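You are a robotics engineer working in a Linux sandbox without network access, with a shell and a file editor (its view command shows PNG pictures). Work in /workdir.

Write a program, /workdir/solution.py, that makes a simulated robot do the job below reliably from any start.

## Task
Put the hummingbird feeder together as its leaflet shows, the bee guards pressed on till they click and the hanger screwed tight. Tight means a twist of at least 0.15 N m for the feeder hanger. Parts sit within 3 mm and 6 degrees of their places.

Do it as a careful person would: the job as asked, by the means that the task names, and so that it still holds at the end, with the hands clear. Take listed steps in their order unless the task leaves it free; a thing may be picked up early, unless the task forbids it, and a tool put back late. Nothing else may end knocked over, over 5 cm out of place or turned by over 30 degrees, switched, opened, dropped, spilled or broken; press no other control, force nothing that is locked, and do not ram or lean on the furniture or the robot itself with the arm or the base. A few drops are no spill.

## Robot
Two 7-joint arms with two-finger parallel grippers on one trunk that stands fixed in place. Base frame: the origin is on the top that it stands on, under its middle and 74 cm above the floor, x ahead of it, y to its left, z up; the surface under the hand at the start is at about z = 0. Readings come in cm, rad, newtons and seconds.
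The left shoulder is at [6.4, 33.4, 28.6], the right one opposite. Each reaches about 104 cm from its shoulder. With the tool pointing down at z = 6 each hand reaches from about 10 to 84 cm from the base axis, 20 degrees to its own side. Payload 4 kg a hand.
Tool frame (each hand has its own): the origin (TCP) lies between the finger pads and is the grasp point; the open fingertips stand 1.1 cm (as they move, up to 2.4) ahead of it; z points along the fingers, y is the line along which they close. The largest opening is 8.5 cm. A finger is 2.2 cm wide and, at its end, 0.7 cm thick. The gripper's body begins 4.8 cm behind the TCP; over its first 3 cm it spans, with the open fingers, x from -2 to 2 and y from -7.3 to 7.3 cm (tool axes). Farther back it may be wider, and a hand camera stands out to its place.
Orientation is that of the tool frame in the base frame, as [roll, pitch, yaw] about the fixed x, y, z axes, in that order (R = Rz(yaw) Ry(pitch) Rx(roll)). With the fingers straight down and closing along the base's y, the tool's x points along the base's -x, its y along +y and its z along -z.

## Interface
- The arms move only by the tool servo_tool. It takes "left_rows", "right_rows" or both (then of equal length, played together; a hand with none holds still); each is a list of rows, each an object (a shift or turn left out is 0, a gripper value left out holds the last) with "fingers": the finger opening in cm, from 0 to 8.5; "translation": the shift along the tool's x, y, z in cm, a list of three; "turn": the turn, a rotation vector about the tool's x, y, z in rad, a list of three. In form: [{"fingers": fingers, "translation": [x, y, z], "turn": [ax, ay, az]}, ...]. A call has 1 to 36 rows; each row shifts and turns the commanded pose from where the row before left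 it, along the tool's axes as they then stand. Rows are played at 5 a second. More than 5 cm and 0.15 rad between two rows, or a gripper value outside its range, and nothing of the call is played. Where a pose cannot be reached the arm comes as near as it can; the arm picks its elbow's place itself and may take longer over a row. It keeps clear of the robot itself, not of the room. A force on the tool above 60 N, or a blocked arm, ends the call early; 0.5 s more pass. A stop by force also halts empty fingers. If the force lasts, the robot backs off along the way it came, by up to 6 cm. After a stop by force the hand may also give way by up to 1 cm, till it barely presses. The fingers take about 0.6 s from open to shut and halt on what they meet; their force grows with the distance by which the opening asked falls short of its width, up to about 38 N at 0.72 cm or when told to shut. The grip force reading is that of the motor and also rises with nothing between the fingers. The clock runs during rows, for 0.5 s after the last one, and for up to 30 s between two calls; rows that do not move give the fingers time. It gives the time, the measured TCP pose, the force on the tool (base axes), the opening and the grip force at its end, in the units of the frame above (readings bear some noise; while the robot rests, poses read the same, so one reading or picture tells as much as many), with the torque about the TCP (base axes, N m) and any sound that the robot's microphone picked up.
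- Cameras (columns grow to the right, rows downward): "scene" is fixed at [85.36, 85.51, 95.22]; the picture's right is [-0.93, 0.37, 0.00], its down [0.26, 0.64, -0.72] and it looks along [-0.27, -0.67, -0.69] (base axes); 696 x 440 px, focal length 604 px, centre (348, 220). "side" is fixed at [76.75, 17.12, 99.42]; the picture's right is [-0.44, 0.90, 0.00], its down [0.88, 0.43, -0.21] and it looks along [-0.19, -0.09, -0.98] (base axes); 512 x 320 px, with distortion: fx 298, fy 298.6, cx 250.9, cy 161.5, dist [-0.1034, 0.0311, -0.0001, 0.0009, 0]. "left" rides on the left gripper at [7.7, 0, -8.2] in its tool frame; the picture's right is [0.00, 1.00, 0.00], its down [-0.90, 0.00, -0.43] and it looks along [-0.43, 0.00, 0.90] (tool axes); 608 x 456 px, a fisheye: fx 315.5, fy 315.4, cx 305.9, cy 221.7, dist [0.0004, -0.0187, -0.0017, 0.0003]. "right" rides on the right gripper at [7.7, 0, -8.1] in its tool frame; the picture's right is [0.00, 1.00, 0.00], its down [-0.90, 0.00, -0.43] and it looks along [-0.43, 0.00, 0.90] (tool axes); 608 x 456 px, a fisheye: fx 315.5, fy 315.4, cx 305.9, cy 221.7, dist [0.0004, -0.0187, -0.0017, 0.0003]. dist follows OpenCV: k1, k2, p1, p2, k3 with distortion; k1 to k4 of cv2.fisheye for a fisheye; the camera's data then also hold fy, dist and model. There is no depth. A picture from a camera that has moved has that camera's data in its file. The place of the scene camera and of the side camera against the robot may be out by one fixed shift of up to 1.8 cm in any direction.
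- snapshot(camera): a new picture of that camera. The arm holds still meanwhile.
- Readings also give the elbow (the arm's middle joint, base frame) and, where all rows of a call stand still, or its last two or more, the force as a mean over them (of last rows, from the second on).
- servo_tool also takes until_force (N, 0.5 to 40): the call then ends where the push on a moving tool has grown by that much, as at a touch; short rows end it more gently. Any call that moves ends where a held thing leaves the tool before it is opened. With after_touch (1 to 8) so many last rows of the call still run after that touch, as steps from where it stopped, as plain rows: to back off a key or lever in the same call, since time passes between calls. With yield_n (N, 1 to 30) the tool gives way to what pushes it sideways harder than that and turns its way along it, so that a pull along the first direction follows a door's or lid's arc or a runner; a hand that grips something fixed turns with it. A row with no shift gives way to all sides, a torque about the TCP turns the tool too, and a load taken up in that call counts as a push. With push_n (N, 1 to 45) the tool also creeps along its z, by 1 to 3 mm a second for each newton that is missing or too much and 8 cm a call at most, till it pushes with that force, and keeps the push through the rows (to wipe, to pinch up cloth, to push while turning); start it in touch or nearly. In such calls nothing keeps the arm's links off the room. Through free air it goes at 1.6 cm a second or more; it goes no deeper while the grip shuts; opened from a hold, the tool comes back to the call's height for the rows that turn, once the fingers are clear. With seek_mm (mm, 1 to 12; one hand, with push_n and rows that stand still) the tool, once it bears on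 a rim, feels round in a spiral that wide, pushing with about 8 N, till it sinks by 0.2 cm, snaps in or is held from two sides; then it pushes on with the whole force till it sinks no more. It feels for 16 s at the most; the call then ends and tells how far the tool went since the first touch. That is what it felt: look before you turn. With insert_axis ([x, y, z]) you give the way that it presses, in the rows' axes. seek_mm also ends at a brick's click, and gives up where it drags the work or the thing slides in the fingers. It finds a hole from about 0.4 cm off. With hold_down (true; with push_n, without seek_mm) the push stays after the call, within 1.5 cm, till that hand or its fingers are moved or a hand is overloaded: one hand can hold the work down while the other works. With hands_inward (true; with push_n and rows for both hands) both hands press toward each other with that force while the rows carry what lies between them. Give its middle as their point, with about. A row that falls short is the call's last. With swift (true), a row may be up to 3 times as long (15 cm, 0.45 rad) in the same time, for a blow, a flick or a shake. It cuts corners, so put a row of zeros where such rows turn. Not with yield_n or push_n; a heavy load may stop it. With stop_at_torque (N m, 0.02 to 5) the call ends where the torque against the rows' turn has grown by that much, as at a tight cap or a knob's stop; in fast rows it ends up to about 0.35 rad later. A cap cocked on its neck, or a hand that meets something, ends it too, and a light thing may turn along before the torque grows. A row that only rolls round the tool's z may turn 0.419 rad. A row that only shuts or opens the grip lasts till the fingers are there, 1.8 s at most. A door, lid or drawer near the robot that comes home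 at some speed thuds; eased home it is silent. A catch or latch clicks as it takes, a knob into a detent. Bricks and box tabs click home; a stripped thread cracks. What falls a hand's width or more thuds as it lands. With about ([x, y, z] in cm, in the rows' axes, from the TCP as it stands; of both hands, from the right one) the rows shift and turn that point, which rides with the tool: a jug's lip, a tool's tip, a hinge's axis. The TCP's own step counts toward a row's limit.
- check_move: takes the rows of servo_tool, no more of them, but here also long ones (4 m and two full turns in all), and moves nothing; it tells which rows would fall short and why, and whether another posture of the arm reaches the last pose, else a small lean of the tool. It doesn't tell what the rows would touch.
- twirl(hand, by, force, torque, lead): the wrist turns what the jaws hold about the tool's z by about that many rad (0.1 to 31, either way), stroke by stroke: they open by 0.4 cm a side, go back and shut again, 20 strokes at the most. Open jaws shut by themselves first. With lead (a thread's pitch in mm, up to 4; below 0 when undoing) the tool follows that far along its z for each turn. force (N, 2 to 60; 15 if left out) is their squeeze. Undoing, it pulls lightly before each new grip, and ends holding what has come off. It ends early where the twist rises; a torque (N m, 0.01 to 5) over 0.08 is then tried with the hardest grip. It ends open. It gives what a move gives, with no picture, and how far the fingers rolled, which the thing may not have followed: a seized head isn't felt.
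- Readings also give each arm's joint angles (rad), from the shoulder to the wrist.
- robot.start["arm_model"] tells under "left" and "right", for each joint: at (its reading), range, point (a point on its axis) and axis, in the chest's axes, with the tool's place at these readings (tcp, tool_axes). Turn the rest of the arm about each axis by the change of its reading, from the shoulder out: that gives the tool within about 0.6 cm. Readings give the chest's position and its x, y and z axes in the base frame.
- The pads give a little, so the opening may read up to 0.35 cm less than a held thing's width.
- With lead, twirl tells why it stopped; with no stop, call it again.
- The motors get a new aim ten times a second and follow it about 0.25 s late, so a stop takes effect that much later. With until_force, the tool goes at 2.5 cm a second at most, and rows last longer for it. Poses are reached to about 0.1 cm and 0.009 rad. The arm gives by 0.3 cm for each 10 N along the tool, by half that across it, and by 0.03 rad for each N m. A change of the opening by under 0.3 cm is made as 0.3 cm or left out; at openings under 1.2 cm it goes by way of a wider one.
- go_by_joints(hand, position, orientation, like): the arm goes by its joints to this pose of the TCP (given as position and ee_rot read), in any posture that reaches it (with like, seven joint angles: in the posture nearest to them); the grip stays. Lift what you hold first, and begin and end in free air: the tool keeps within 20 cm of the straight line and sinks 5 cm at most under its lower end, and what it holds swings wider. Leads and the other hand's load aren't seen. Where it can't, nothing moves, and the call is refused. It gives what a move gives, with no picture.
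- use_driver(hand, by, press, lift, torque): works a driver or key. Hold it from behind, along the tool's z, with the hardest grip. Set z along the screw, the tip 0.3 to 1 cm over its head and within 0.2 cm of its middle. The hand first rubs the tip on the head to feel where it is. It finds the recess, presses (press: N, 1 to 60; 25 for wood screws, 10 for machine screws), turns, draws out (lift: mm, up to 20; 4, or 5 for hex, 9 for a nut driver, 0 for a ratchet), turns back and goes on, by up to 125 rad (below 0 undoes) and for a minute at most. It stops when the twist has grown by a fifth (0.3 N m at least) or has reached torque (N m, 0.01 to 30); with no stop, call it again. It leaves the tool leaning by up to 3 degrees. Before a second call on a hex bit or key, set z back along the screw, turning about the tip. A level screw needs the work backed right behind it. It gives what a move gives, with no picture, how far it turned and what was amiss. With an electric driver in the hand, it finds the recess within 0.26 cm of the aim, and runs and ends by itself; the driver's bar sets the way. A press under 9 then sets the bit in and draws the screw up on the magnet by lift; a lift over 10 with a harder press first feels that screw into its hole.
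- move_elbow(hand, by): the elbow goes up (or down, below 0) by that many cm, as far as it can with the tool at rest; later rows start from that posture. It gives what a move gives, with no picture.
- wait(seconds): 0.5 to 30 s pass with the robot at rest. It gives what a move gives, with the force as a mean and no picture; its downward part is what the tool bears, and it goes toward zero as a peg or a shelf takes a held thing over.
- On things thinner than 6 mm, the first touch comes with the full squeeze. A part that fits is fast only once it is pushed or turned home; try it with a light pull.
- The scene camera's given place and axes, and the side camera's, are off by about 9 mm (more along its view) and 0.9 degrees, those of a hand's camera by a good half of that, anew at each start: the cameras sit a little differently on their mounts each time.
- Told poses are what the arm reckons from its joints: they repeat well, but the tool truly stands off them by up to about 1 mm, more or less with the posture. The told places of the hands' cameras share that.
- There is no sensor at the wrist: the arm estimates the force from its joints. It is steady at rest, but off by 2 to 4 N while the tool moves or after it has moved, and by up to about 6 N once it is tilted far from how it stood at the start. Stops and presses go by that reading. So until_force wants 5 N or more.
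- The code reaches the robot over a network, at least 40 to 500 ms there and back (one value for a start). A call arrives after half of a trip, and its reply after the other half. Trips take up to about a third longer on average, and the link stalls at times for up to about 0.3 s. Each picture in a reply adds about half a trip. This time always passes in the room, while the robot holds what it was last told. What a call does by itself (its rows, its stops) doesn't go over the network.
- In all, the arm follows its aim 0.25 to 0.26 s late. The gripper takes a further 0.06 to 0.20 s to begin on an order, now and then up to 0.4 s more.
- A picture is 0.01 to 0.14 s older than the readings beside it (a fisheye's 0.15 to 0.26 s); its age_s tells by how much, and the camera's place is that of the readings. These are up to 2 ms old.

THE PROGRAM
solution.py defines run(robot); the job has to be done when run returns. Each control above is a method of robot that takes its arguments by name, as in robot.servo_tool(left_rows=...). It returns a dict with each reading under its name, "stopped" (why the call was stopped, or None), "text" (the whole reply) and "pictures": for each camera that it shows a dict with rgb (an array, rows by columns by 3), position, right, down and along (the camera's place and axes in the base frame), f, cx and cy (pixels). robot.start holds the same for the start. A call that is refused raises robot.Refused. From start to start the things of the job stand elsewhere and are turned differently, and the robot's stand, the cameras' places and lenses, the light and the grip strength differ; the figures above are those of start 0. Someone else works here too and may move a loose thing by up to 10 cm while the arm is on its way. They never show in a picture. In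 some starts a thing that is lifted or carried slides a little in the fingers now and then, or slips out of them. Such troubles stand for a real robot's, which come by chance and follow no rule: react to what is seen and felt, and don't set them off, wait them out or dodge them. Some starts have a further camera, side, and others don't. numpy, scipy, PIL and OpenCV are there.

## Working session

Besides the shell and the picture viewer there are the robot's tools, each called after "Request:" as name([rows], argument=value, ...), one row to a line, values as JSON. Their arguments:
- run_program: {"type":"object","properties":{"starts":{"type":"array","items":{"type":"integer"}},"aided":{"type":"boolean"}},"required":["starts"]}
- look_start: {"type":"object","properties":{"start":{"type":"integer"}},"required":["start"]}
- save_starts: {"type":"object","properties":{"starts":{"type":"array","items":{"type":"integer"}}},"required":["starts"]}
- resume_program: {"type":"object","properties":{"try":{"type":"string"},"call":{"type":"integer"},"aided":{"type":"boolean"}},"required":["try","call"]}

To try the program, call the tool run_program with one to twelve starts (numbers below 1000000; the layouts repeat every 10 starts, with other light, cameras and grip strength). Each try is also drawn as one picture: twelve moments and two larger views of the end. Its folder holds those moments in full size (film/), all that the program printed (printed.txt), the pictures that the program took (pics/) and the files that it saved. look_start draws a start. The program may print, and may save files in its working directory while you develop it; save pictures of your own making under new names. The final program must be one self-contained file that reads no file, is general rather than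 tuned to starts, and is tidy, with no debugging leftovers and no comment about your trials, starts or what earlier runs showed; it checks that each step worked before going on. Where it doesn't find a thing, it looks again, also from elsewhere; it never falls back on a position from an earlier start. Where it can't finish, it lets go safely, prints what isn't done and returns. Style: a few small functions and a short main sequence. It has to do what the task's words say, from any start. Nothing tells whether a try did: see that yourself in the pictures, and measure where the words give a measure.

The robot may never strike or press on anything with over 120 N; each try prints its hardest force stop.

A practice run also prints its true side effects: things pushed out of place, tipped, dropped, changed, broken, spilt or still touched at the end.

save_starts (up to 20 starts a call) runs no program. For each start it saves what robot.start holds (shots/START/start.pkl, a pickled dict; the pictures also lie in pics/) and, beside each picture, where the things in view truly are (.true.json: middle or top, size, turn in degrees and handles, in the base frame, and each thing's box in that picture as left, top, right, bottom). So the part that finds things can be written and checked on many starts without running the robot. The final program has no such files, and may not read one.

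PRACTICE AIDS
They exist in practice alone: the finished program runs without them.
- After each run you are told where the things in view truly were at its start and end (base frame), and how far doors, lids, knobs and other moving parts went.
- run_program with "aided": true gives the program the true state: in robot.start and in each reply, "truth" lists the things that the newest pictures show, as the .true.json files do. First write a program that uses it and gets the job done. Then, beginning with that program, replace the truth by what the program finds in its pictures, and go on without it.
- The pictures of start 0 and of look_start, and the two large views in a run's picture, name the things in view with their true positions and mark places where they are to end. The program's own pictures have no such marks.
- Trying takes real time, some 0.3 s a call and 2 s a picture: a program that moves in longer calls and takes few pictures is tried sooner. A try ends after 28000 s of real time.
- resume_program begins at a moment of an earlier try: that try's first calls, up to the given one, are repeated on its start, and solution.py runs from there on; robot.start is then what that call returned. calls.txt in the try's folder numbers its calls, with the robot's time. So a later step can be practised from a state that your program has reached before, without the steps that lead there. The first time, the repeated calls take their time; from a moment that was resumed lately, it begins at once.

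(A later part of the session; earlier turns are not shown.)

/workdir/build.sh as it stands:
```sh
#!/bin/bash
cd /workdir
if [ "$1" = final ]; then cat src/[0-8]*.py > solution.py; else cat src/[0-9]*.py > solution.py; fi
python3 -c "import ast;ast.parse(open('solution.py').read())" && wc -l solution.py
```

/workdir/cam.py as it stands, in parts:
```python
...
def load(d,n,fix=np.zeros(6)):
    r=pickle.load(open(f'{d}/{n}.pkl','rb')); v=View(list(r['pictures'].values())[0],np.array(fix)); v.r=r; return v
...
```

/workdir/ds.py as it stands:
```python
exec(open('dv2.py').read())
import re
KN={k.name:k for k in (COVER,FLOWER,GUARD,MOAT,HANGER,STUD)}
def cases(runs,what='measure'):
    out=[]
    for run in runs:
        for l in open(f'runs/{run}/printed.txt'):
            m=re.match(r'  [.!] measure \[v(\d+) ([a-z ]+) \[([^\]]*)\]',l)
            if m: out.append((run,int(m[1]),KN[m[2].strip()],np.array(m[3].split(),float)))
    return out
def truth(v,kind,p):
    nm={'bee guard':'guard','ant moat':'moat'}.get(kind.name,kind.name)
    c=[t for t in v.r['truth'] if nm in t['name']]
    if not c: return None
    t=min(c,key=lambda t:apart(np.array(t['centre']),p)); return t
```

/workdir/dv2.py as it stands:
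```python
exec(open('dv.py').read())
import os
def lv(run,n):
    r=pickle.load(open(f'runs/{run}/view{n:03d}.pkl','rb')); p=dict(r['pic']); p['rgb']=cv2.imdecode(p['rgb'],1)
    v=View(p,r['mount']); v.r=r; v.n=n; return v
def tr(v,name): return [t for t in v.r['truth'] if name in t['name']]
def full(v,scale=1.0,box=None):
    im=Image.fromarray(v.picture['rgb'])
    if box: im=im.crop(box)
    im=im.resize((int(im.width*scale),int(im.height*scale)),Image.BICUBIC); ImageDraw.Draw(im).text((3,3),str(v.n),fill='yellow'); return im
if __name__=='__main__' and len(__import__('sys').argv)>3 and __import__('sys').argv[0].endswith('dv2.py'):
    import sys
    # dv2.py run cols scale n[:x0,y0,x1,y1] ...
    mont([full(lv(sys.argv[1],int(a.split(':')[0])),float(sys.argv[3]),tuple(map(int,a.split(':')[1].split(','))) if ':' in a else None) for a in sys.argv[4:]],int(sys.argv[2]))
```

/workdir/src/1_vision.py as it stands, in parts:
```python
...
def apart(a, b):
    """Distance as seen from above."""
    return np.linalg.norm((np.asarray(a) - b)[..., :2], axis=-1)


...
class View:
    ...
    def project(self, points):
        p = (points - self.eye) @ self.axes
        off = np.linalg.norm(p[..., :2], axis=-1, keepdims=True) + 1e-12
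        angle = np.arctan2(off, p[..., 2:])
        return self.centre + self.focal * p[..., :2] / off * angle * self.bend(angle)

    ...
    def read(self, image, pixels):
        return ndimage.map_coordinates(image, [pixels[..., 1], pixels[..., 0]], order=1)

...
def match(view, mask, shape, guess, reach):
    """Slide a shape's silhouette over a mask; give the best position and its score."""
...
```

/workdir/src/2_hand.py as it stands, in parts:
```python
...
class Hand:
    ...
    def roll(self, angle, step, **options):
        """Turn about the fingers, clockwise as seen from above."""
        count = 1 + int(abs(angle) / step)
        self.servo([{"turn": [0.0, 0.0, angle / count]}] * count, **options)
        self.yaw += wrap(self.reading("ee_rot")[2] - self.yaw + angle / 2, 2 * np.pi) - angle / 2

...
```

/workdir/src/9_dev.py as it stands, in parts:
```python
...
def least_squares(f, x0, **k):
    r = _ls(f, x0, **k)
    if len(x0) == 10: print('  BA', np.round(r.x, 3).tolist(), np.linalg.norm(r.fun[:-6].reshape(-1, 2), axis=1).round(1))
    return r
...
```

View /workdir/v/a.png

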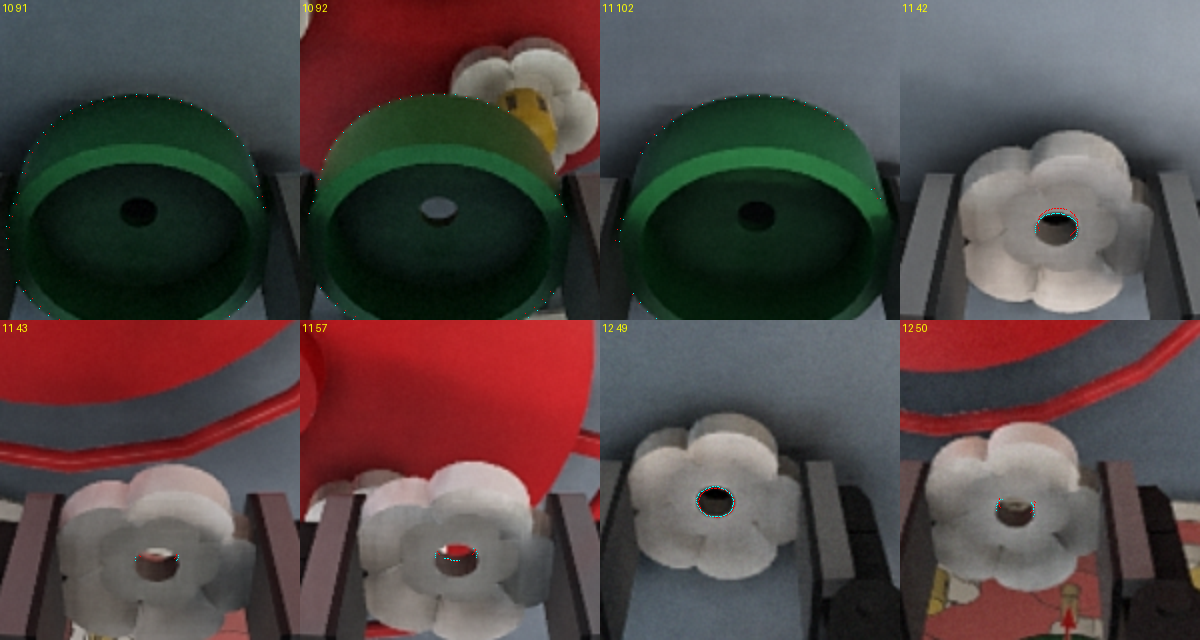

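```bash
cd /workdir && cat > t23.py <<'E'
exec(open('ds.py').read())
import sys
runs=['015_start14']+[f'016_start{s}' for s in (10,11,12,13,14,16)]
cs=cases(runs)
def trace2(view, colour, points, span, sign, mode):
    hull = cv2.convexHull(view.project(points).astype(np.float32), returnPoints=False).ravel()
    corners = points[np.append(hull, hull[0])]
    run = np.append(0, np.cumsum(np.linalg.norm(np.diff(view.project(corners), axis=0), axis=1)))
    stops = np.linspace(0, run[-1], 72, endpoint=False)
    rim = np.stack([np.interp(stops, run, c) for c in corners.T], -1)
    pixels = view.project(rim)
    normal = (np.roll(pixels, -1, 0) - np.roll(pixels, 1, 0))[:, ::-1] * [1, -1]
    normal /= np.linalg.norm(normal, axis=1, keepdims=True)
    steps = np.arange(-span - 0.5, span + 0.51, 0.1)
    at=pixels[:, None] + normal[:, None] * steps[:, None]
    if not hasattr(view,'sm'): view.sm=ndimage.gaussian_filter(view.picture['rgb'].astype(np.float32),(0.7,0.7,0))
    rgb=np.stack([view.read(view.sm[...,c],at) for c in range(3)],-1)
    W=np.array({'red':[1,-.5,-.5],'yellow':[0,1,-1],'green':[-.5,1,-.5],'white':[0,.5,.5]}[colour])
    if mode=='lin': profile=rgb@W*sign
    else:
        a,b=rgb[:,:8].mean(1),rgb[:,-8:].mean(1); d=a-b
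        if mode=='ada': ok=sign*(d@W)>0
        elif mode=='adn': ok=sign*((a@W)/(a.sum(1)+30)-(b@W)/(b.sum(1)+30))>0 if colour!='white' else sign*(d@W)>0
        elif mode=='all': ok=np.ones(len(d))
        d/=np.linalg.norm(d,axis=1,keepdims=True)+1e-9
        profile=(rgb*d[:,None]).sum(-1)*ok[:,None]
    drop = ndimage.gaussian_filter1d(profile[:, :-10] - profile[:, 10:], 3, axis=1)
    edge = pixels + normal * steps[5:-5][drop.argmax(1), None]
    clear = (drop.max(1) > 3) & (drop.argmax(1) % (drop.shape[1] - 1) > 0)
    return rim[clear], normal[clear], edge[clear]
def fit2(view, colour, shape, position, sign, spans, mode,free=2):
    position=np.array(position,float)
    for span in spans:
        rim,normal,edge=trace2(view,colour,shape+position,span,sign,mode)
        def misses(u):
            return np.append(((view.project(rim+np.pad(u,(0,3-free)))-edge)*normal).sum(1),u)
        best=least_squares(misses,np.zeros(free),loss='cauchy',f_scale=0.7)
        position[:free]+=best.x
    return position,np.sum(np.abs(best.fun[:-free])<1)/72
if __name__=='__main__' and sys.argv[0].endswith('t23.py'):
  from collections import defaultdict
  res=defaultdict(list); modes=('lin','ada','adn','all')
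  for run,n,kind,g in cs:
    v=lv(run,n); t=truth(v,kind,g)
    if t is None or apart(np.array(t['centre']),g)>1: continue
    row=[]
    for mode in modes:
        if kind.hole is None: p,s=fit2(v,kind.colour,kind.shape,g,1,(5,3,2),mode)
        else: p,s=fit2(v,kind.colour,kind.hole,g,-1,(4,3,2),mode)
        row.append((s,*(p[:2]-t['centre'][:2])))
    res[kind.name,bool(v.r['load'])].append((run[-2:],n,np.array(row)))
  for k,l in res.items():
    A=np.array([r for *_,r in l]); print(k,len(l))
    for i,m in enumerate(modes):
        o=np.argsort(A[:,i,0])[:4]; dev=np.linalg.norm(A[:,i,1:]-np.median(A[:,:,1:],axis=1),axis=1)
        print('   ',m,'share med %.2f'%np.median(A[:,i,0]),'worst',[(l[j][0],l[j][1],round(A[j,i,0],2)) for j in o],'err mean',A[:,i,1:].mean(0).round(2),'sd',A[:,i,1:].std(0).round(2),'maxdev %.2f'%dev.max())
E
python3 t23.py | sed 's/np.float64//g'
```

```text
('cover', False) 14
    lin share med 1.00 worst [('14', 12, (1.0)), ('14', 13, (1.0)), ('10', 12, (1.0)), ('10', 13, (1.0))] err mean [-0.03 -0.  ] sd [0.04 0.06] maxdev 0.01
    ada share med 1.00 worst [('14', 12, (1.0)), ('14', 13, (1.0)), ('10', 12, (1.0)), ('10', 13, (1.0))] err mean [-0.03 -0.  ] sd [0.04 0.05] maxdev 0.00
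    adn share med 0.55 worst [('14', 13, (0.0)), ('14', 13, (0.0)), ('16', 13, (0.0)), ('12', 13, (0.21))] err mean [-0.03 -0.  ] sd [0.04 0.06] maxdev 0.02
    all share med 1.00 worst [('14', 12, (1.0)), ('14', 13, (1.0)), ('10', 12, (1.0)), ('10', 13, (1.0))] err mean [-0.03 -0.  ] sd [0.04 0.05] maxdev 0.00
('cover', True) 14
    lin share med 0.99 worst [('13', 15, (0.74)), ('10', 14, (0.85)), ('10', 15, (0.86)), ('13', 14, (0.92))] err mean [-0.09  0.02] sd [0.04 0.04] maxdev 0.01
    ada share med 1.00 worst [('14', 14, (1.0)), ('14', 15, (1.0)), ('10', 14, (1.0)), ('10', 15, (1.0))] err mean [-0.08  0.02] sd [0.04 0.04] maxdev 0.00
    adn share med 0.01 worst [('14', 14, (0.0)), ('14', 15, (0.0)), ('14', 14, (0.0)), ('14', 15, (0.0))] err mean [-0.06  0.01] sd [0.06 0.04] maxdev 0.12
    all share med 1.00 worst [('14', 14, (1.0)), ('14', 15, (1.0)), ('10', 14, (1.0)), ('10', 15, (1.0))] err mean [-0.08  0.02] sd [0.04 0.04] maxdev 0.00
('flower', False) 65
    lin share med 1.00 worst [('10', 40, (0.93)), ('14', 30, (1.0)), ('14', 35, (1.0)), ('14', 31, (1.0))] err mean [-0.04 -0.01] sd [0.06 0.07] maxdev 0.00
    ada share med 1.00 worst [('10', 40, (0.94)), ('14', 30, (1.0)), ('14', 35, (1.0)), ('14', 31, (1.0))] err mean [-0.04 -0.01] sd [0.06 0.07] maxdev 0.00
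    adn share med 1.00 worst [('10', 40, (0.94)), ('14', 30, (1.0)), ('14', 35, (1.0)), ('14', 31, (1.0))] err mean [-0.04 -0.01] sd [0.06 0.07] maxdev 0.00
    all share med 1.00 worst [('10', 40, (0.94)), ('14', 30, (1.0)), ('14', 35, (1.0)), ('14', 31, (1.0))] err mean [-0.04 -0.01] sd [0.06 0.07] maxdev 0.00
('flower', True) 62
    lin share med 1.00 worst [('11', 57, (0.17)), ('11', 43, (0.49)), ('11', 52, (0.64)), ('12', 50, (0.83))] err mean [-0.08 -0.03] sd [0.1  0.09] maxdev 0.46
    ada share med 1.00 worst [('11', 43, (0.0)), ('11', 57, (0.17)), ('11', 52, (0.62)), ('12', 50, (0.83))] err mean [-0.07 -0.03] sd [0.07 0.08] maxdev 0.00
    adn share med 1.00 worst [('11', 43, (0.0)), ('11', 57, (0.17)), ('11', 52, (0.62)), ('12', 50, (0.83))] err mean [-0.07 -0.03] sd [0.07 0.08] maxdev 0.00
    all share med 1.00 worst [('11', 43, (0.43)), ('12', 50, (0.46)), ('11', 57, (0.47)), ('11', 52, (0.75))] err mean [-0.06 -0.03] sd [0.07 0.08] maxdev 0.46
('bee guard', False) 92
    lin share med 0.83 worst [('10', 71, (0.61)), ('12', 75, (0.61)), ('11', 95, (0.62)), ('12', 70, (0.62))] err mean [-0.02  0.02] sd [0.06 0.07] maxdev 0.04
    ada share med 0.90 worst [('16', 71, (0.71)), ('12', 75, (0.75)), ('12', 70, (0.75)), ('12', 80, (0.79))] err mean [-0.03  0.02] sd [0.06 0.07] maxdev 0.00
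    adn share med 0.90 worst [('16', 71, (0.71)), ('12', 75, (0.75)), ('12', 70, (0.75)), ('12', 80, (0.79))] err mean [-0.03  0.02] sd [0.06 0.07] maxdev 0.00
    all share med 0.90 worst [('16', 71, (0.71)), ('12', 75, (0.75)), ('12', 70, (0.75)), ('12', 80, (0.79))] err mean [-0.03  0.02] sd [0.06 0.07] maxdev 0.00
('bee guard', True) 62
    lin share med 0.67 worst [('10', 73, (0.46)), ('16', 78, (0.49)), ('12', 78, (0.51)), ('11', 89, (0.51))] err mean [-0.06  0.01] sd [0.07 0.06] maxdev 0.27
    ada share med 0.81 worst [('14', 62, (0.4)), ('13', 56, (0.51)), ('12', 82, (0.53)), ('11', 89, (0.61))] err mean [-0.05 -0.01] sd [0.06 0.06] maxdev 0.01
    adn share med 0.81 worst [('14', 62, (0.4)), ('12', 82, (0.57)), ('13', 56, (0.6)), ('11', 89, (0.61))] err mean [-0.05 -0.01] sd [0.06 0.06] maxdev 0.01
    all share med 0.81 worst [('14', 62, (0.42)), ('12', 82, (0.58)), ('13', 56, (0.6)), ('12', 72, (0.61))] err mean [-0.05 -0.01] sd [0.06 0.07] maxdev 0.01
('ant moat', False) 20
    lin share med 0.84 worst [('11', 101, (0.75)), ('10', 107, (0.76)), ('10', 116, (0.78)), ('10', 98, (0.79))] err mean [-0.06 -0.02] sd [0.07 0.05] maxdev 0.03
    ada share med 0.88 worst [('11', 101, (0.69)), ('14', 82, (0.76)), ('10', 99, (0.79)), ('16', 90, (0.81))] err mean [-0.05 -0.01] sd [0.07 0.05] maxdev 0.00
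    adn share med 0.88 worst [('11', 101, (0.69)), ('14', 82, (0.76)), ('10', 99, (0.79)), ('16', 90, (0.81))] err mean [-0.05 -0.01] sd [0.07 0.05] maxdev 0.00
    all share med 0.88 worst [('11', 101, (0.69)), ('14', 82, (0.76)), ('10', 99, (0.79)), ('16', 90, (0.81))] err mean [-0.05 -0.01] sd [0.07 0.05] maxdev 0.00
('ant moat', True) 18
    lin share med 0.58 worst [('10', 101, (0.39)), ('10', 110, (0.4)), ('10', 92, (0.42)), ('11', 102, (0.44))] err mean [-0.07 -0.01] sd [0.07 0.07] maxdev 0.03
    ada share med 0.58 worst [('10', 92, (0.46)), ('10', 101, (0.49)), ('10', 100, (0.54)), ('11', 102, (0.54))] err mean [-0.06 -0.  ] sd [0.07 0.07] maxdev 0.00
    adn share med 0.59 worst [('10', 92, (0.5)), ('11', 102, (0.53)), ('16', 92, (0.53)), ('10', 101, (0.54))] err mean [-0.06 -0.  ] sd [0.07 0.07] maxdev 0.00
    all share med 0.60 worst [('10', 92, (0.51)), ('10', 100, (0.54)), ('11', 102, (0.54)), ('16', 92, (0.54))] err mean [-0.06 -0.  ] sd [0.07 0.07] maxdev 0.00
('hanger', False) 15
    lin share med 0.83 worst [('11', 122, (0.72)), ('13', 96, (0.74)), ('14', 92, (0.81)), ('16', 103, (0.81))] err mean [-0.04  0.  ] sd [0.06 0.07] maxdev 0.02
    ada share med 0.85 worst [('16', 99, (0.78)), ('12', 108, (0.79)), ('14', 91, (0.82)), ('16', 98, (0.82))] err mean [-0.04  0.  ] sd [0.06 0.06] maxdev 0.00
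    adn share med 0.82 worst [('13', 96, (0.71)), ('12', 112, (0.72)), ('16', 103, (0.76)), ('11', 122, (0.76))] err mean [-0.04  0.  ] sd [0.06 0.06] maxdev 0.00
    all share med 0.85 worst [('16', 99, (0.78)), ('12', 108, (0.79)), ('14', 91, (0.82)), ('16', 98, (0.82))] err mean [-0.04  0.  ] sd [0.06 0.06] maxdev 0.00
('hanger', True) 10
    lin share med 0.77 worst [('12', 110, (0.68)), ('14', 94, (0.68)), ('11', 120, (0.74)), ('14', 93, (0.75))] err mean [-0.02  0.01] sd [0.04 0.08] maxdev 0.02
    ada share med 0.79 worst [('12', 109, (0.74)), ('16', 100, (0.75)), ('12', 110, (0.76)), ('11', 120, (0.79))] err mean [-0.02  0.01] sd [0.05 0.07] maxdev 0.00
    adn share med 0.79 worst [('12', 109, (0.74)), ('16', 100, (0.75)), ('12', 110, (0.76)), ('11', 120, (0.79))] err mean [-0.02  0.01] sd [0.05 0.07] maxdev 0.00
    all share med 0.83 worst [('12', 109, (0.74)), ('16', 100, (0.75)), ('13', 93, (0.79)), ('11', 119, (0.79))] err mean [-0.02  0.01] sd [0.05 0.07] maxdev 0.00
```

```bash
cd /workdir && cp solution.py sol_016.py && cat > solution.py <<'E'
import numpy as np
def run(robot):
    r=robot.start
    print(r['text'][:1500])
    for side in ('left',):
        print([ (j['range']) for j in robot.start.get('arm_model',{}).get(side,{}).get('joints',[])])
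E
sed -n 270,282p runs/016_start10/printed.txt | cut -c1-150; grep -n "" runs/016_start10/calls.txt | sed -n 480,505p | tr '\n' ' '; python3 -c "
import pickle
s=pickle.load(open('shots/0/start.pkl','rb')); print(s['arm_model']['left'])"
```

```text
  . inspect [L F] -> v112 [48.46 -3.71  2.8 ] spoke -23.0 share 1.00 TRUE [48.5, -3.8] z2.8 yaw 67.0 tilt 0
  . seated v112 ant moat False score 0.00 off 0.87 
  . agree [[v113 v114 v115] flower 0.00] -> [] 
  . agree [[v113 v114 v115] bee guard 0.00] -> [] 
  . agree [[v113 v114 v115] ant moat 0.00] -> [[57.26 29.17  0.  ]] 
  . agree [[v113 v114 v115] hanger 0.00] -> [[39.94 28.67 -0.  ]] 
  . measure [v116 ant moat [57.26 29.1   0.  ]] -> [[57.25 29.14  0.  ] 0.00] share 0.76 TRUE [57.3, 29.1] z0.0 yaw 91.0 tilt 0
  . best_grip [ant moat [57.25 29.14  0.  ] 0.00 [arr arr]] -> [0.00 0.00] 
  . measure [v117 ant moat [57.25 29.14  0.  ]] -> [[57.26 29.1   0.  ] 0.00] share 0.97 TRUE [57.3, 29.1] z0.0 yaw 91.0 tilt 0
  . measure [v118 ant moat [57.26 29.09 -0.  ]] -> [[57.27 29.14 -0.  ] 0.00] share 0.78 TRUE [57.3, 29.1] z0.0 yaw 91.0 tilt 0
  . check_hold [L v118 0.35] -> None off [-0.01 -0.01  2.65] turn 0.00 w 4.81
put_all: the left hand does not reach there
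  . after let_go v119 []
480:480 809.1 s servo_tool 481:481 810.6 s wait 482:482 811.2 s snapshot 483:483 813.9 s servo_tool 484:484 816.0 s servo_tool 485:485 817.5 s wait 486:486 817.9 s snapshot 487:487 820.3 s servo_tool 488:488 823.6 s servo_tool 489:489 825.7 s servo_tool 490:490 827.2 s wait 491:491 827.8 s snapshot 492:492 829.4 s wait 493:493 831.2 s servo_tool 494:494 834.7 s servo_tool 495:495 840.7 s servo_tool 496:496 842.0 s servo_tool 497:497 844.3 s servo_tool 498:498 845.9 s wait 499:499 846.4 s snapshot 500:500 850.2 s servo_tool 501:501 851.6 s wait 502:502 852.1 s snapshot 503:503 854.7 s servo_tool 504:504 856.1 s wait 505:505 856.6 s snapshot {'at': [0.83758, 0.47997, 1.42262, 1.63729, -0.47787, 1.44339, -2.50874], 'range': [[-3.05433, 3.05433], [-2.19911, 2.19911], [-3.05433, 3.05433], [0.03491, 2.53073], [-3.05433, 3.05433], [-2.04204, 2.04204], [-3.05433, 3.05433]], 'point': [[6.0, 33.0, -12.83], [6.4, 33.36, 0.0], [13.38, 26.57, 18.66], [20.18, 18.87, 37.03], [37.16, 30.61, 34.1], [45.65, 36.81, 32.75], [45.66, 36.8, 16.01]], 'axis': [[0.0, 0.0, -1.0], [0.743, 0.6693, 0.0], [0.3091, -0.3431, 0.887], [-0.4775, 0.7506, 0.4567], [0.8001, 0.5862, -0.1269], [-0.591, 0.8067, 0.0006], [-0.0002, 0.0006, -1.0]], 'slides': [False, False, False, False, False, False, False], 'tcp': [45.65, 36.81, 1.8], 'tool_axes': [[-1.0, 0.0006, 0.0002], [0.0006, 1.0, 0.0006], [-0.0002, 0.0006, -1.0]]}
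```

Request:
resume_program(try="016_start10", call=526)

```text
start 10: the program ran to its end; ended at 894 s after 0 calls; force stops 0; side effects: hb moat is still touched; picture: runs/017_start10/film.png
truly, at the start (base frame, cm): nectar basin middle [48.4, -3.8, 3.4], turned 78.0 degrees; feeder cover middle [52.0, -30.0, 1.5], turned 67.0 degrees; feeder flower middle [61.4, 9.2, 0.5], turned 98.0 degrees; feeder flower middle [54.7, 10.4, 0.5], turned 92.0 degrees; feeder flower middle [47.1, 9.4, 0.5], turned 144.0 degrees; feeder flower middle [48.3, 19.5, 0.5], turned 160.0 degrees; ant moat middle [57.2, 28.9, 0.9], turned 92.0 degrees; bee guard middle [37.3, 3.4, 0.8], turned 86.0 degrees; bee guard middle [39.9, 22.0, 0.8], turned 94.0 degrees; bee guard middle [35.8, 13.3, 0.8], turned 87.0 degrees; bee guard middle [39.1, 14.6, 0.8], turned 77.0 degrees; feeder hanger middle [40.1, 28.3, 5.3], turned 86.0 degrees; feeder leaflet middle [21.2, 2.6, 13.3], turned 96.0 degrees
truly, at the end (base frame, cm): nectar basin middle [48.5, -3.7, 3.4], turned 78.0 degrees; feeder cover middle [48.5, -3.8, 4.3], turned 67.0 degrees; feeder flower middle [50.5, -8.6, 4.5], turned 65.0 degrees; feeder flower middle [43.7, -5.7, 4.5], turned 67.0 degrees; feeder flower middle [46.6, 1.1, 4.5], turned 141.0 degrees; feeder flower middle [53.3, -1.8, 4.5], turned 139.0 degrees; ant moat middle [46.6, 3.4, 12.8], turned 91.0 degrees; bee guard middle [43.7, -5.7, 5.5], turned 86.0 degrees; bee guard middle [53.3, -1.8, 5.5], turned 95.0 degrees; bee guard middle [50.5, -8.6, 5.5], turned 87.0 degrees; bee guard middle [46.6, 1.1, 5.5], turned 78.0 degrees; feeder hanger middle [40.1, 28.3, 5.3], turned 86.0 degrees; feeder leaflet middle [21.2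, 2.6, 13.3], turned 96.0 degrees; pulp cup middle [32.0, -56.2, 3.5], turned 90.0 degrees; juice cup middle [34.5, -66.8, 3.5], turned 90.0 degrees; juicer auger middle [15.5, -55.8, 3.5], turned 90.0 degrees
time_s: 893.7
left_position: [46.56, 3.49, 14.62]
left_ee_rot: [3.142, -0.003, 0.005]
left_wrist_force: [1.7, 1.4, 1.3]
left_ft_torque: [-0.21, 0.4, -0.03]
left_width: 4.81
left_grasp_force: 46.8
left_joint angles: [3.063, -1.124, 1.646, 1.585, 1.127, 1.496, -1.478]
left_elbow: [43.6, 34.81, 47.31]
left hand out of reach, approached as far as the arm can: row 1 (row 1: joint 1 at its end (1 is at the shoulder); short by 2.6 cm and 0.0 rad)
right_position: [41.95, -35.96, 30.1]
right_ee_rot: [3.136, 0.0, -0.003]
right_wrist_force: [-0.5, 1.0, -3.3]
right_ft_torque: [0.02, 0.03, -0.08]
right_width: 4.6
right_grasp_force: 0.1
right_joint angles: [-0.349, 0.159, -0.312, 1.716, 0.056, 1.276, 0.021]
right_elbow: [11.8, -35.72, 70.21]
left joints allow a turn about the tool's z of: [4.538, -1.571]
chest position: [0.01, -0.02, 28.56]
chest axes: [[1.0, 0.0, 0.0], [0.0, 1.0, 0.0], [0.0, 0.0, 1.0]]
[]
```

```bash
cd /workdir && ./build.sh && ls runs | tail -4 && grep -E "twist|stopped|snap" runs/016_start12/printed.txt | cut -c1-190 | tail -32
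```

```text
845 solution.py
016_start13
016_start14
016_start16
017_start10
    > 89.1 r [45.39 -2.91  6.45] F [-1.6 -2.3 -0.1] T [ 0.48 -0.16  0.13] w 2.92 stopped in row 19 (right hand): the force on the tool changed by as much as was asked; the commanded pose now
    > 229.7 l [42.61  1.39  6.51] F [0.4 1.7 1.1] T [-0.12  0.04  0.07] w 3.38 stopped in row 11 (left hand): the force on the tool changed by as much as was asked; the commanded pose now l 
    > 345.0 l [48.47 -7.28  6.59] F [0.5 0.  1.9] T [0.11 0.01 0.  ] w 3.38 stopped in row 11 (left hand): the force on the tool changed by as much as was asked; the commanded pose now l 
    > 452.0 l [41.2  -5.87  7.74] F [0.  1.1 1.9] T [-0.14  0.05  0.21] w 1.44 stopped in row 7 (left hand): the force on the tool changed by as much as was asked; the commanded pose now li 
    > 484.1 l [48.54 -7.27  7.66] F [-0.1 -0.3  1.1] T [ 0.1  -0.06 -0.05] w 1.4 stopped in row 7 (left hand): the force on the tool changed by as much as was asked; the commanded pose now l
    > 495.5 l [49.89 -0.01  8.69] F [-0.8  1.6  1.7] T [ 0.01 -0.12  0.04] w 0.0 stopped in row 10 (left hand): the force on the tool changed by as much as was asked; the commanded pose now 
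    > 499.4 l [49.8  -0.    8.54] F [ 2.   0.2 21.3] T [0.32 0.06 0.04] w 0.0  snap
    > 507.8 l [42.59  1.33  8.71] F [-0.1  1.   1.9] T [-0.02  0.07  0.05] w 0.0 stopped in row 11 (left hand): the force on the tool changed by as much as was asked; the commanded pose now 
    > 511.8 l [42.58  1.29  8.53] F [-2.6  3.2 26. ] T [0.11 0.05 0.05] w 0.0  snap
    > 521.3 l [41.27 -5.83  8.69] F [-0.8  1.4  1.6] T [-0.14 -0.26 -0.02] w 0.0 stopped in row 11 (left hand): the force on the tool changed by as much as was asked; the commanded pose now 
    > 526.2 l [41.24 -5.78  8.52] F [-3.7  1.  30. ] T [ 0.06 -0.18 -0.08] w 0.0  snap
    > 534.8 l [48.46 -7.12  8.7 ] F [1.4 1.2 0.8] T [-0.08  0.18  0.04] w 0.0 stopped in row 11 (left hand): the force on the tool changed by as much as was asked; the commanded pose now l 
    > 538.7 l [48.45 -7.06  8.51] F [-0.8 -1.8 19.2] T [ 0.18 -0.08  0.02] w 0.0  snap
  . twist [L 0.45 0.30 1.05] -> False yaw -1.60 [45.61 -3.05 16.31]
  . twist [L 3.14 0.30 1.05] -> False yaw -1.60 [45.53 -2.94 16.22]
  . twist [L 3.15 0.30 1.05] -> False yaw -1.60 [45.62 -2.97 16.29]
    > 670.2 l [45.65 -2.93 16.4 ] F [-0.3  1.   1.5] T [-0.09 -0.05 -0.12] w 0.4 stopped in row 4 (left hand): the torque grew by the amount asked; the commanded pose is now the measured one
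  . twist [L 3.14 0.30 1.05] -> True yaw 1.04 [45.65 -2.93 16.4 ]
  . twist [L 0.35 0.05 1.05] -> False yaw 0.68 [45.68 -2.96 16.38]
  . twist [L 2.28 0.30 1.05] -> False yaw -1.59 [45.6  -2.98 16.32]
    > 689.4 l [45.47 -2.96 16.27] F [-1.6 -0.2  1.8] T [ 0.02 -0.07  0.01] w 0.4 stopped in row 6 (left hand): the torque grew by the amount asked; the commanded pose is now the measured one
  . twist [L 3.15 0.30 1.05] -> True yaw 0.25 [45.47 -2.96 16.27]
  . twist [L 0.35 0.05 1.05] -> False yaw -0.10 [45.48 -2.93 16.26]
  . twist [L 1.50 0.30 1.05] -> False yaw -1.59 [45.46 -2.96 16.24]
    > 706.0 l [45.61 -2.92 16.28] F [0.  1.7 0.6] T [ 0.06 -0.02 -0.13] w 0.4 stopped in row 3 (left hand): the torque grew by the amount asked; the commanded pose is now the measured one 
  . twist [L 3.14 0.30 1.05] -> True yaw 1.24 [45.61 -2.92 16.28]
  . twist [L 0.35 0.05 1.05] -> False yaw 0.89 [45.56 -2.97 16.27]
  . twist [L 2.49 0.30 1.50] -> False yaw -1.60 [45.54 -3.03 16.22]
    > 726.1 l [45.58 -2.93 16.18] F [-1.5  1.3  1.2] T [ 0.03 -0.14 -0.18] w 0.4 stopped in row 10 (left hand): the torque grew by the amount asked; the commanded pose is now the measured on
  . twist [L 3.14 0.30 1.50] -> True yaw -1.06 [45.58 -2.93 16.18]
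    > 729.5 l [45.54 -2.91 16.16] F [-1.3  1.5  3.5] T [-0.05  0.01 -0.11] w 0.4 stopped in row 5 (left hand): the torque grew by the amount asked; the commanded pose is now the measured one
  . twist [L 0.35 0.05 1.50] -> True yaw -1.24 [45.54 -2.91 16.16]
```

```bash
cd /workdir && for s in 11 12 13 14 16; do echo "--- $s"; grep -E "twist" runs/016_start$s/printed.txt | cut -c1-100 | awk '{printf "%s/%s:%s:%s z%s  ", $4,$5,$8,$10,$NF} END {print ""}'; grep -E "^==" runs/016_start$s/printed.txt | awk '{printf "%s %s, ", $2,$3} END {print ""}'; done; sed -n '/^== .* press_guard \[F 0\]/,/^== .* put_all/p' runs/016_start13/printed.txt | cut -c1-150 | head -50
```

```text
--- 11
0.62/0.30:False:-1.59 z16.33]  3.15/0.30:True:1.16 z16.31]  0.35/0.05:False:0.80 z]  2.40/0.30:False:-1.59 z16.31]  3.15/0.30:True:-0.76 z16.37]  0.35/0.05:False:-1.10 z16.38]  3.64/0.30:True:0.83 z16.43]  0.35/0.05:False:0.48 z16.41]  2.08/0.30:True:-0.12 z16.39]  0.35/0.05:False:-0.47 z]  1.13/0.30:False:-1.60 z16.41]  3.14/0.30:False:-1.60 z]  3.15/0.30:False:-1.60 z16.26]  3.14/0.30:True:-0.98 z16.29]  0.35/0.05:True:-0.98 z16.27]  
0.0 ready, 0.8 ready, 9.7 calibrate, 48.4 put_cover, 93.7 park, 96.8 calibrate, 125.3 put_all, 369.1 put_all, 511.3 press_guard, 523.6 press_guard, 535.3 press_guard, 547.5 press_guard, 560.5 put_all, 641.3 put_all, 681.7 tighten, 789.9 check_all, 
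--- 12
0.45/0.30:False:-1.60 z16.31]  3.14/0.30:False:-1.60 z16.22]  3.15/0.30:False:-1.60 z16.29]  3.14/0.30:True:1.04 z]  0.35/0.05:False:0.68 z16.38]  2.28/0.30:False:-1.59 z16.32]  3.15/0.30:True:0.25 z16.27]  0.35/0.05:False:-0.10 z16.26]  1.50/0.30:False:-1.59 z16.24]  3.14/0.30:True:1.24 z16.28]  0.35/0.05:False:0.89 z16.27]  2.49/0.30:False:-1.60 z16.22]  3.14/0.30:True:-1.06 z16.18]  0.35/0.05:True:-1.24 z16.16]  
0.0 ready, 1.2 ready, 11.4 calibrate, 50.3 put_cover, 94.7 park, 98.0 calibrate, 127.3 put_all, 350.1 put_all, 489.2 press_guard, 500.4 press_guard, 512.7 press_guard, 527.1 press_guard, 539.7 put_all, 584.5 put_all, 625.1 tighten, 731.6 check_all, 
--- 13
3.17/0.30:False:-1.59 z16.27]  3.14/0.30:False:-1.59 z16.25]  3.15/0.30:False:-1.60 z16.31]  3.15/0.30:False:-1.60 z]  3.14/0.30:False:-1.60 z16.31]  3.14/0.30:False:-1.59 z16.36]  3.14/0.30:True:1.43 z16.28]  0.35/0.05:True:1.33 z16.27]  
0.0 ready, 1.3 ready, 10.5 calibrate, 50.7 put_cover, 102.8 park, 105.6 calibrate, 136.4 put_all, 291.2 put_all, 434.7 press_guard, 447.6 press_guard, 462.1 press_guard, 474.3 press_guard, 486.4 put_all, 532.3 put_all, 577.3 tighten, 666.8 check_all, 
--- 14
3.14/0.30:False:-1.59 z]  3.15/0.30:False:-1.60 z16.34]  3.14/0.30:False:-1.61 z16.31]  3.14/0.30:True:0.91 z16.34]  0.35/0.05:False:0.56 z16.35]  2.16/0.30:False:-1.60 z16.29]  3.14/0.30:False:-1.60 z16.26]  3.15/0.30:True:-1.59 z16.24]  0.35/0.05:True:-1.61 z16.24]  
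0.0 ready, 1.3 ready, 10.8 calibrate, 50.9 put_cover, 102.2 park, 105.0 calibrate, 134.2 put_all, 281.9 put_all, 423.4 press_guard, 436.6 press_guard, 450.8 press_guard, 465.9 press_guard, 481.7 put_all, 530.2 put_all, 572.9 tighten, 659.2 check_all, 
--- 16
2.96/0.30:False:-1.60 z16.43]  3.14/0.30:True:0.41 z16.25]  0.35/0.05:False:0.06 z16.24]  1.66/0.30:False:-1.60 z16.25]  3.14/0.30:False:-1.60 z16.32]  3.14/0.30:False:-1.60 z16.25]  3.15/0.30:False:-1.60 z16.39]  3.14/0.30:False:-1.60 z16.28]  3.15/0.30:True:0.90 z16.29]  0.35/0.05:True:0.89 z16.27]  
0.0 ready, 1.1 ready, 10.7 calibrate, 58.0 put_cover, 118.4 park, 122.6 calibrate, 160.0 put_all, 383.2 put_all, 561.8 press_guard, 578.5 press_guard, 593.3 press_guard, 611.1 press_guard, 626.3 put_all, 687.0 put_all, 743.0 tighten, 863.4 check_all, 
== 434.7 press_guard [F 0]
    > 435.8 l [46.84 -4.13 20.97] F [-0.4  2.4 -0.5] T [-0.27 -0.05  0.05] w 2.6  
  . inspect [L F] -> v74 [46.77 -4.07  2.8 ] spoke 9.2 share 1.00 TRUE [46.9, -4.1] z2.8 yaw 99.0 tilt 0
  . measure [v74 bee guard [49.81  0.15  4.9 ]] -> [[49.91  0.08  4.9 ] 0.00] share 0.71 TRUE [50.0, 0.1] z4.9 yaw 108.0 tilt 0
    > 438.4 l [49.87  0.17 11.38] F [ 0.9  0.9 -1. ] T [-0.18  0.06  0.07] w 0.0  
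    > 441.3 l [49.93 -0.02  8.75] F [0.6 0.7 0.3] T [-0.04  0.02  0.13] w 0.0 stopped in row 11 (left hand): the force on the tool changed by as much 
    > 442.4 l [49.9  -0.02  8.73] F [1.  0.5 5.9] T [0.02 0.06 0.11] w 0.0  
    > 443.4 l [49.85 -0.    8.71] F [ 1.5  0.7 11. ] T [-0.02  0.04  0.09] w 0.0  
    > 444.4 l [49.85 -0.01  8.7 ] F [ 0.8  1.2 17.1] T [-0.01  0.03  0.09] w 0.0  
    > 445.5 l [49.85 -0.02  8.67] F [ 0.7  1.5 21.3] T [-0.02  0.05  0.1 ] w 0.0  
    > 446.5 l [49.85 -0.01  8.57] F [ 0.8  3.  25.9] T [0.03 0.01 0.15] w 0.0  snap
    > 447.6 l [49.88  0.01  8.68] F [ 0.3  0.6 -1. ] T [-0.11  0.01  0.08] w 0.0  
== 447.6 press_guard [F 1]
    > 448.8 l [49.91  0.01 14.06] F [-0.7  0.7  0.1] T [-0.07 -0.01  0.06] w 0.0  
    > 450.2 l [46.74 -4.07 21.04] F [0.5 0.8 0.2] T [-0.03  0.04  0.01] w 0.0  
  . inspect [L F] -> v75 [46.73 -4.03  2.8 ] spoke 9.5 share 1.00 TRUE [46.9, -4.1] z2.8 yaw 100.0 tilt 0
  . measure [v75 bee guard [42.49 -1.01  4.9 ]] -> [[42.62 -1.03  4.9 ] 0.00] share 1.00 TRUE [42.7, -1.1] z4.9 yaw 73.0 tilt 0
    > 453.0 l [42.65 -1.03 11.31] F [-0.2  2.4  0. ] T [-0.21 -0.15  0.11] w 0.0  
    > 455.9 l [42.68 -1.09  8.74] F [0.2 1.7 0.3] T [-0.18 -0.02  0.09] w 0.0 stopped in row 10 (left hand): the force on the tool changed by as much 
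    > 456.9 l [42.68 -1.11  8.72] F [-0.5  2.2  6.9] T [-0.1  -0.03  0.1 ] w 0.0  
    > 457.9 l [42.69 -1.1   8.7 ] F [-1.1  2.8 13.8] T [-0.19  0.04  0.12] w 0.0  
    > 459.0 l [42.69 -1.08  8.68] F [-1.8  3.5 20.4] T [-0.15  0.05  0.11] w 0.0  
    > 460.0 l [42.68 -1.08  8.67] F [-1.7  3.8 25.3] T [-0.13  0.05  0.13] w 0.0  
    > 461.1 l [42.64 -1.07  8.59] F [-2.7  3.6 30.8] T [-0.14  0.08  0.09] w 0.0  snap
    > 462.1 l [42.67 -1.07  8.7 ] F [0.2 1.6 0. ] T [-0.12 -0.03  0.06] w 0.0  
== 462.1 press_guard [F 2]
    > 463.3 l [42.76 -1.08 14.07] F [ 1.2  2.3 -0.7] T [-0.18  0.14  0.09] w 0.0  
    > 464.7 l [46.7  -4.03 20.99] F [-1.1  1.2 -1.1] T [-0.21 -0.09  0.03] w 0.0  
  . inspect [L F] -> v76 [46.76 -4.06  2.8 ] spoke 9.5 share 1.00 TRUE [46.9, -4.1] z2.8 yaw 99.0 tilt 0
  . measure [v76 bee guard [43.74 -8.29  4.9 ]] -> [[43.85 -8.29  4.9 ] 0.00] share 0.88 TRUE [43.9, -8.3] z4.9 yaw 71.0 tilt 0
    > 467.3 l [43.88 -8.31 11.34] F [-0.1  1.1  0.3] T [-0.11 -0.13  0.06] w 0.0  
    > 470.1 l [43.85 -8.28  8.74] F [-0.6  0.4  0.2] T [-0.1  -0.11  0.14] w 0.0 stopped in row 10 (left hand): the force on the tool changed by as mu
    > 471.2 l [43.84 -8.23  8.72] F [-1.2  0.1  5.7] T [-0.12 -0.04  0.1 ] w 0.0  
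    > 472.2 l [43.84 -8.24  8.7 ] F [-1.3  0.8 11.4] T [-0.1   0.    0.09] w 0.0  
    > 473.2 l [43.82 -8.26  8.59] F [-1.1 -0.6 13.8] T [-0.06 -0.12  0.18] w 0.0  snap
    > 474.3 l [43.81 -8.24  8.71] F [-0.7  0.7 -0.3] T [-0.16 -0.06  0.1 ] w 0.0  
== 474.3 press_guard [F 3]
    > 475.4 l [43.85 -8.23 14.06] F [-0.1  1.3 -0.9] T [-0.16 -0.06  0.02] w 0.0  
    > 476.6 l [46.78 -4.04 20.93] F [ 0.8  1.8 -0.3] T [-0.23  0.11  0.13] w 0.0  
  . inspect [L F] -> v77 [46.8  -4.04  2.8 ] spoke 9.5 share 1.00 TRUE [47.0, -4.1] z2.8 yaw 99.0 tilt 0
  . measure [v77 bee guard [51.03 -7.06  4.9 ]] -> [[51.1  -7.09  4.9 ] 0.00] share 0.68 TRUE [51.2, -7.1] z4.9 yaw 122.0 tilt 0
    > 479.4 l [51.11 -7.11 11.29] F [ 0.5  2.4 -0.1] T [-0.33  0.    0.02] w 0.0  
    > 482.2 l [51.16 -7.18  8.75] F [-0.4  1.7  1. ] T [-0.15 -0.05  0.24] w 0.0 stopped in row 10 (left hand): the force on the tool changed by as mu
    > 483.3 l [51.09 -7.13  8.71] F [0.5 1.2 5.3] T [-0.18 -0.09  0.13] w 0.0  
    > 484.3 l [51.06 -7.12  8.69] F [ 0.7  1.5 10.3] T [-0.15 -0.09  0.19] w 0.0  
    > 485.4 l [51.09 -7.12  8.6 ] F [-0.6  0.8 14.6] T [-0.16 -0.17  0.07] w 0.0  snap
    > 486.4 l [51.1  -7.08  8.71] F [ 0.1  0.9 -0.3] T [ 0.   -0.07  0.16] w 0.0  
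== 486.4 put_all [F ant moat]
```

```bash
cd /workdir && python3 - <<'E'
import re,glob,collections
d=collections.defaultdict(list)
for f in glob.glob('runs/016*/printed.txt'):
    for l in open(f):
        m=re.match(r'  \. seated v(\d+) ([a-z ]+) (True|False) score ([-\d.]+) off ([\d.]+)',l)
        if m: d[m[2],m[3]].append((float(m[4]),float(m[5]),f[14:16],m[1]))
for k,l in d.items():
    l.sort(); print(k,len(l),l[:3] if k[1]=='True' else l[-3:],'maxoff' ,max(x[1] for x in l))
E
python3 - <<'E'
exec(open('/workdir/ds.py').read())
v=lv('016_start13',98); print(tr(v,'hanger'))
E
grep -h -E "stud_top" runs/016*/printed.txt | sed -E 's/.*share ([0-9.]+).*/\1/' | sort -n | head -5 | tr '\n' ' '; grep -h -E "lower" runs/016*/printed.txt | grep -c True;  grep -h -E "lower" runs/016*/printed.txt | grep -c False
```

```text
('flower', 'False') 72 [(0.0, 0.96, '16', '26'), (0.0, 0.97, '12', '52'), (0.0, 1.0, '14', '26')] maxoff 1.0
('flower', 'True') 72 [(0.78, 0.0, '16', '39'), (0.78, 0.0, '16', '43'), (0.78, 0.1, '13', '39')] maxoff 0.13
('bee guard', 'False') 60 [(0.0, 1.05, '14', '63'), (0.0, 1.06, '14', '50'), (0.0, 1.06, '14', '58')] maxoff 1.06
('bee guard', 'True') 80 [(0.56, 0.09, '16', '104'), (0.75, 0.0, '14', '97'), (0.8, 0.1, '12', '113')] maxoff 0.12
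('ant moat', 'False') 10 [(0.0, 0.89, '13', '78'), (0.0, 0.9, '12', '94'), (0.0, 0.92, '14', '78')] maxoff 0.92
('ant moat', 'True') 5 [(0.88, 0.16, '13', '86'), (0.89, 0.08, '14', '86'), (0.89, 0.11, '11', '112')] maxoff 0.19
('hanger', 'False') 5 [(0.07, 0.53, '16', '94'), (0.07, 0.55, '12', '103'), (0.08, 0.65, '13', '87')] maxoff 0.65
('hanger', 'True') 10 [(0.73, 0.16, '16', '105'), (0.73, 0.17, '14', '98'), (0.74, 0.16, '14', '95')] maxoff 0.38
[{'name': 'feeder hanger', 'centre': [46.7, -3.9, 10.9], 'size': [2.9, 2.7, 10.6], 'yaw': 76.0, 'tilt': 0, 'foot_top_z': [5.6, 16.2]}]
0.54 0.56 0.57 0.61 0.61 136
72
```

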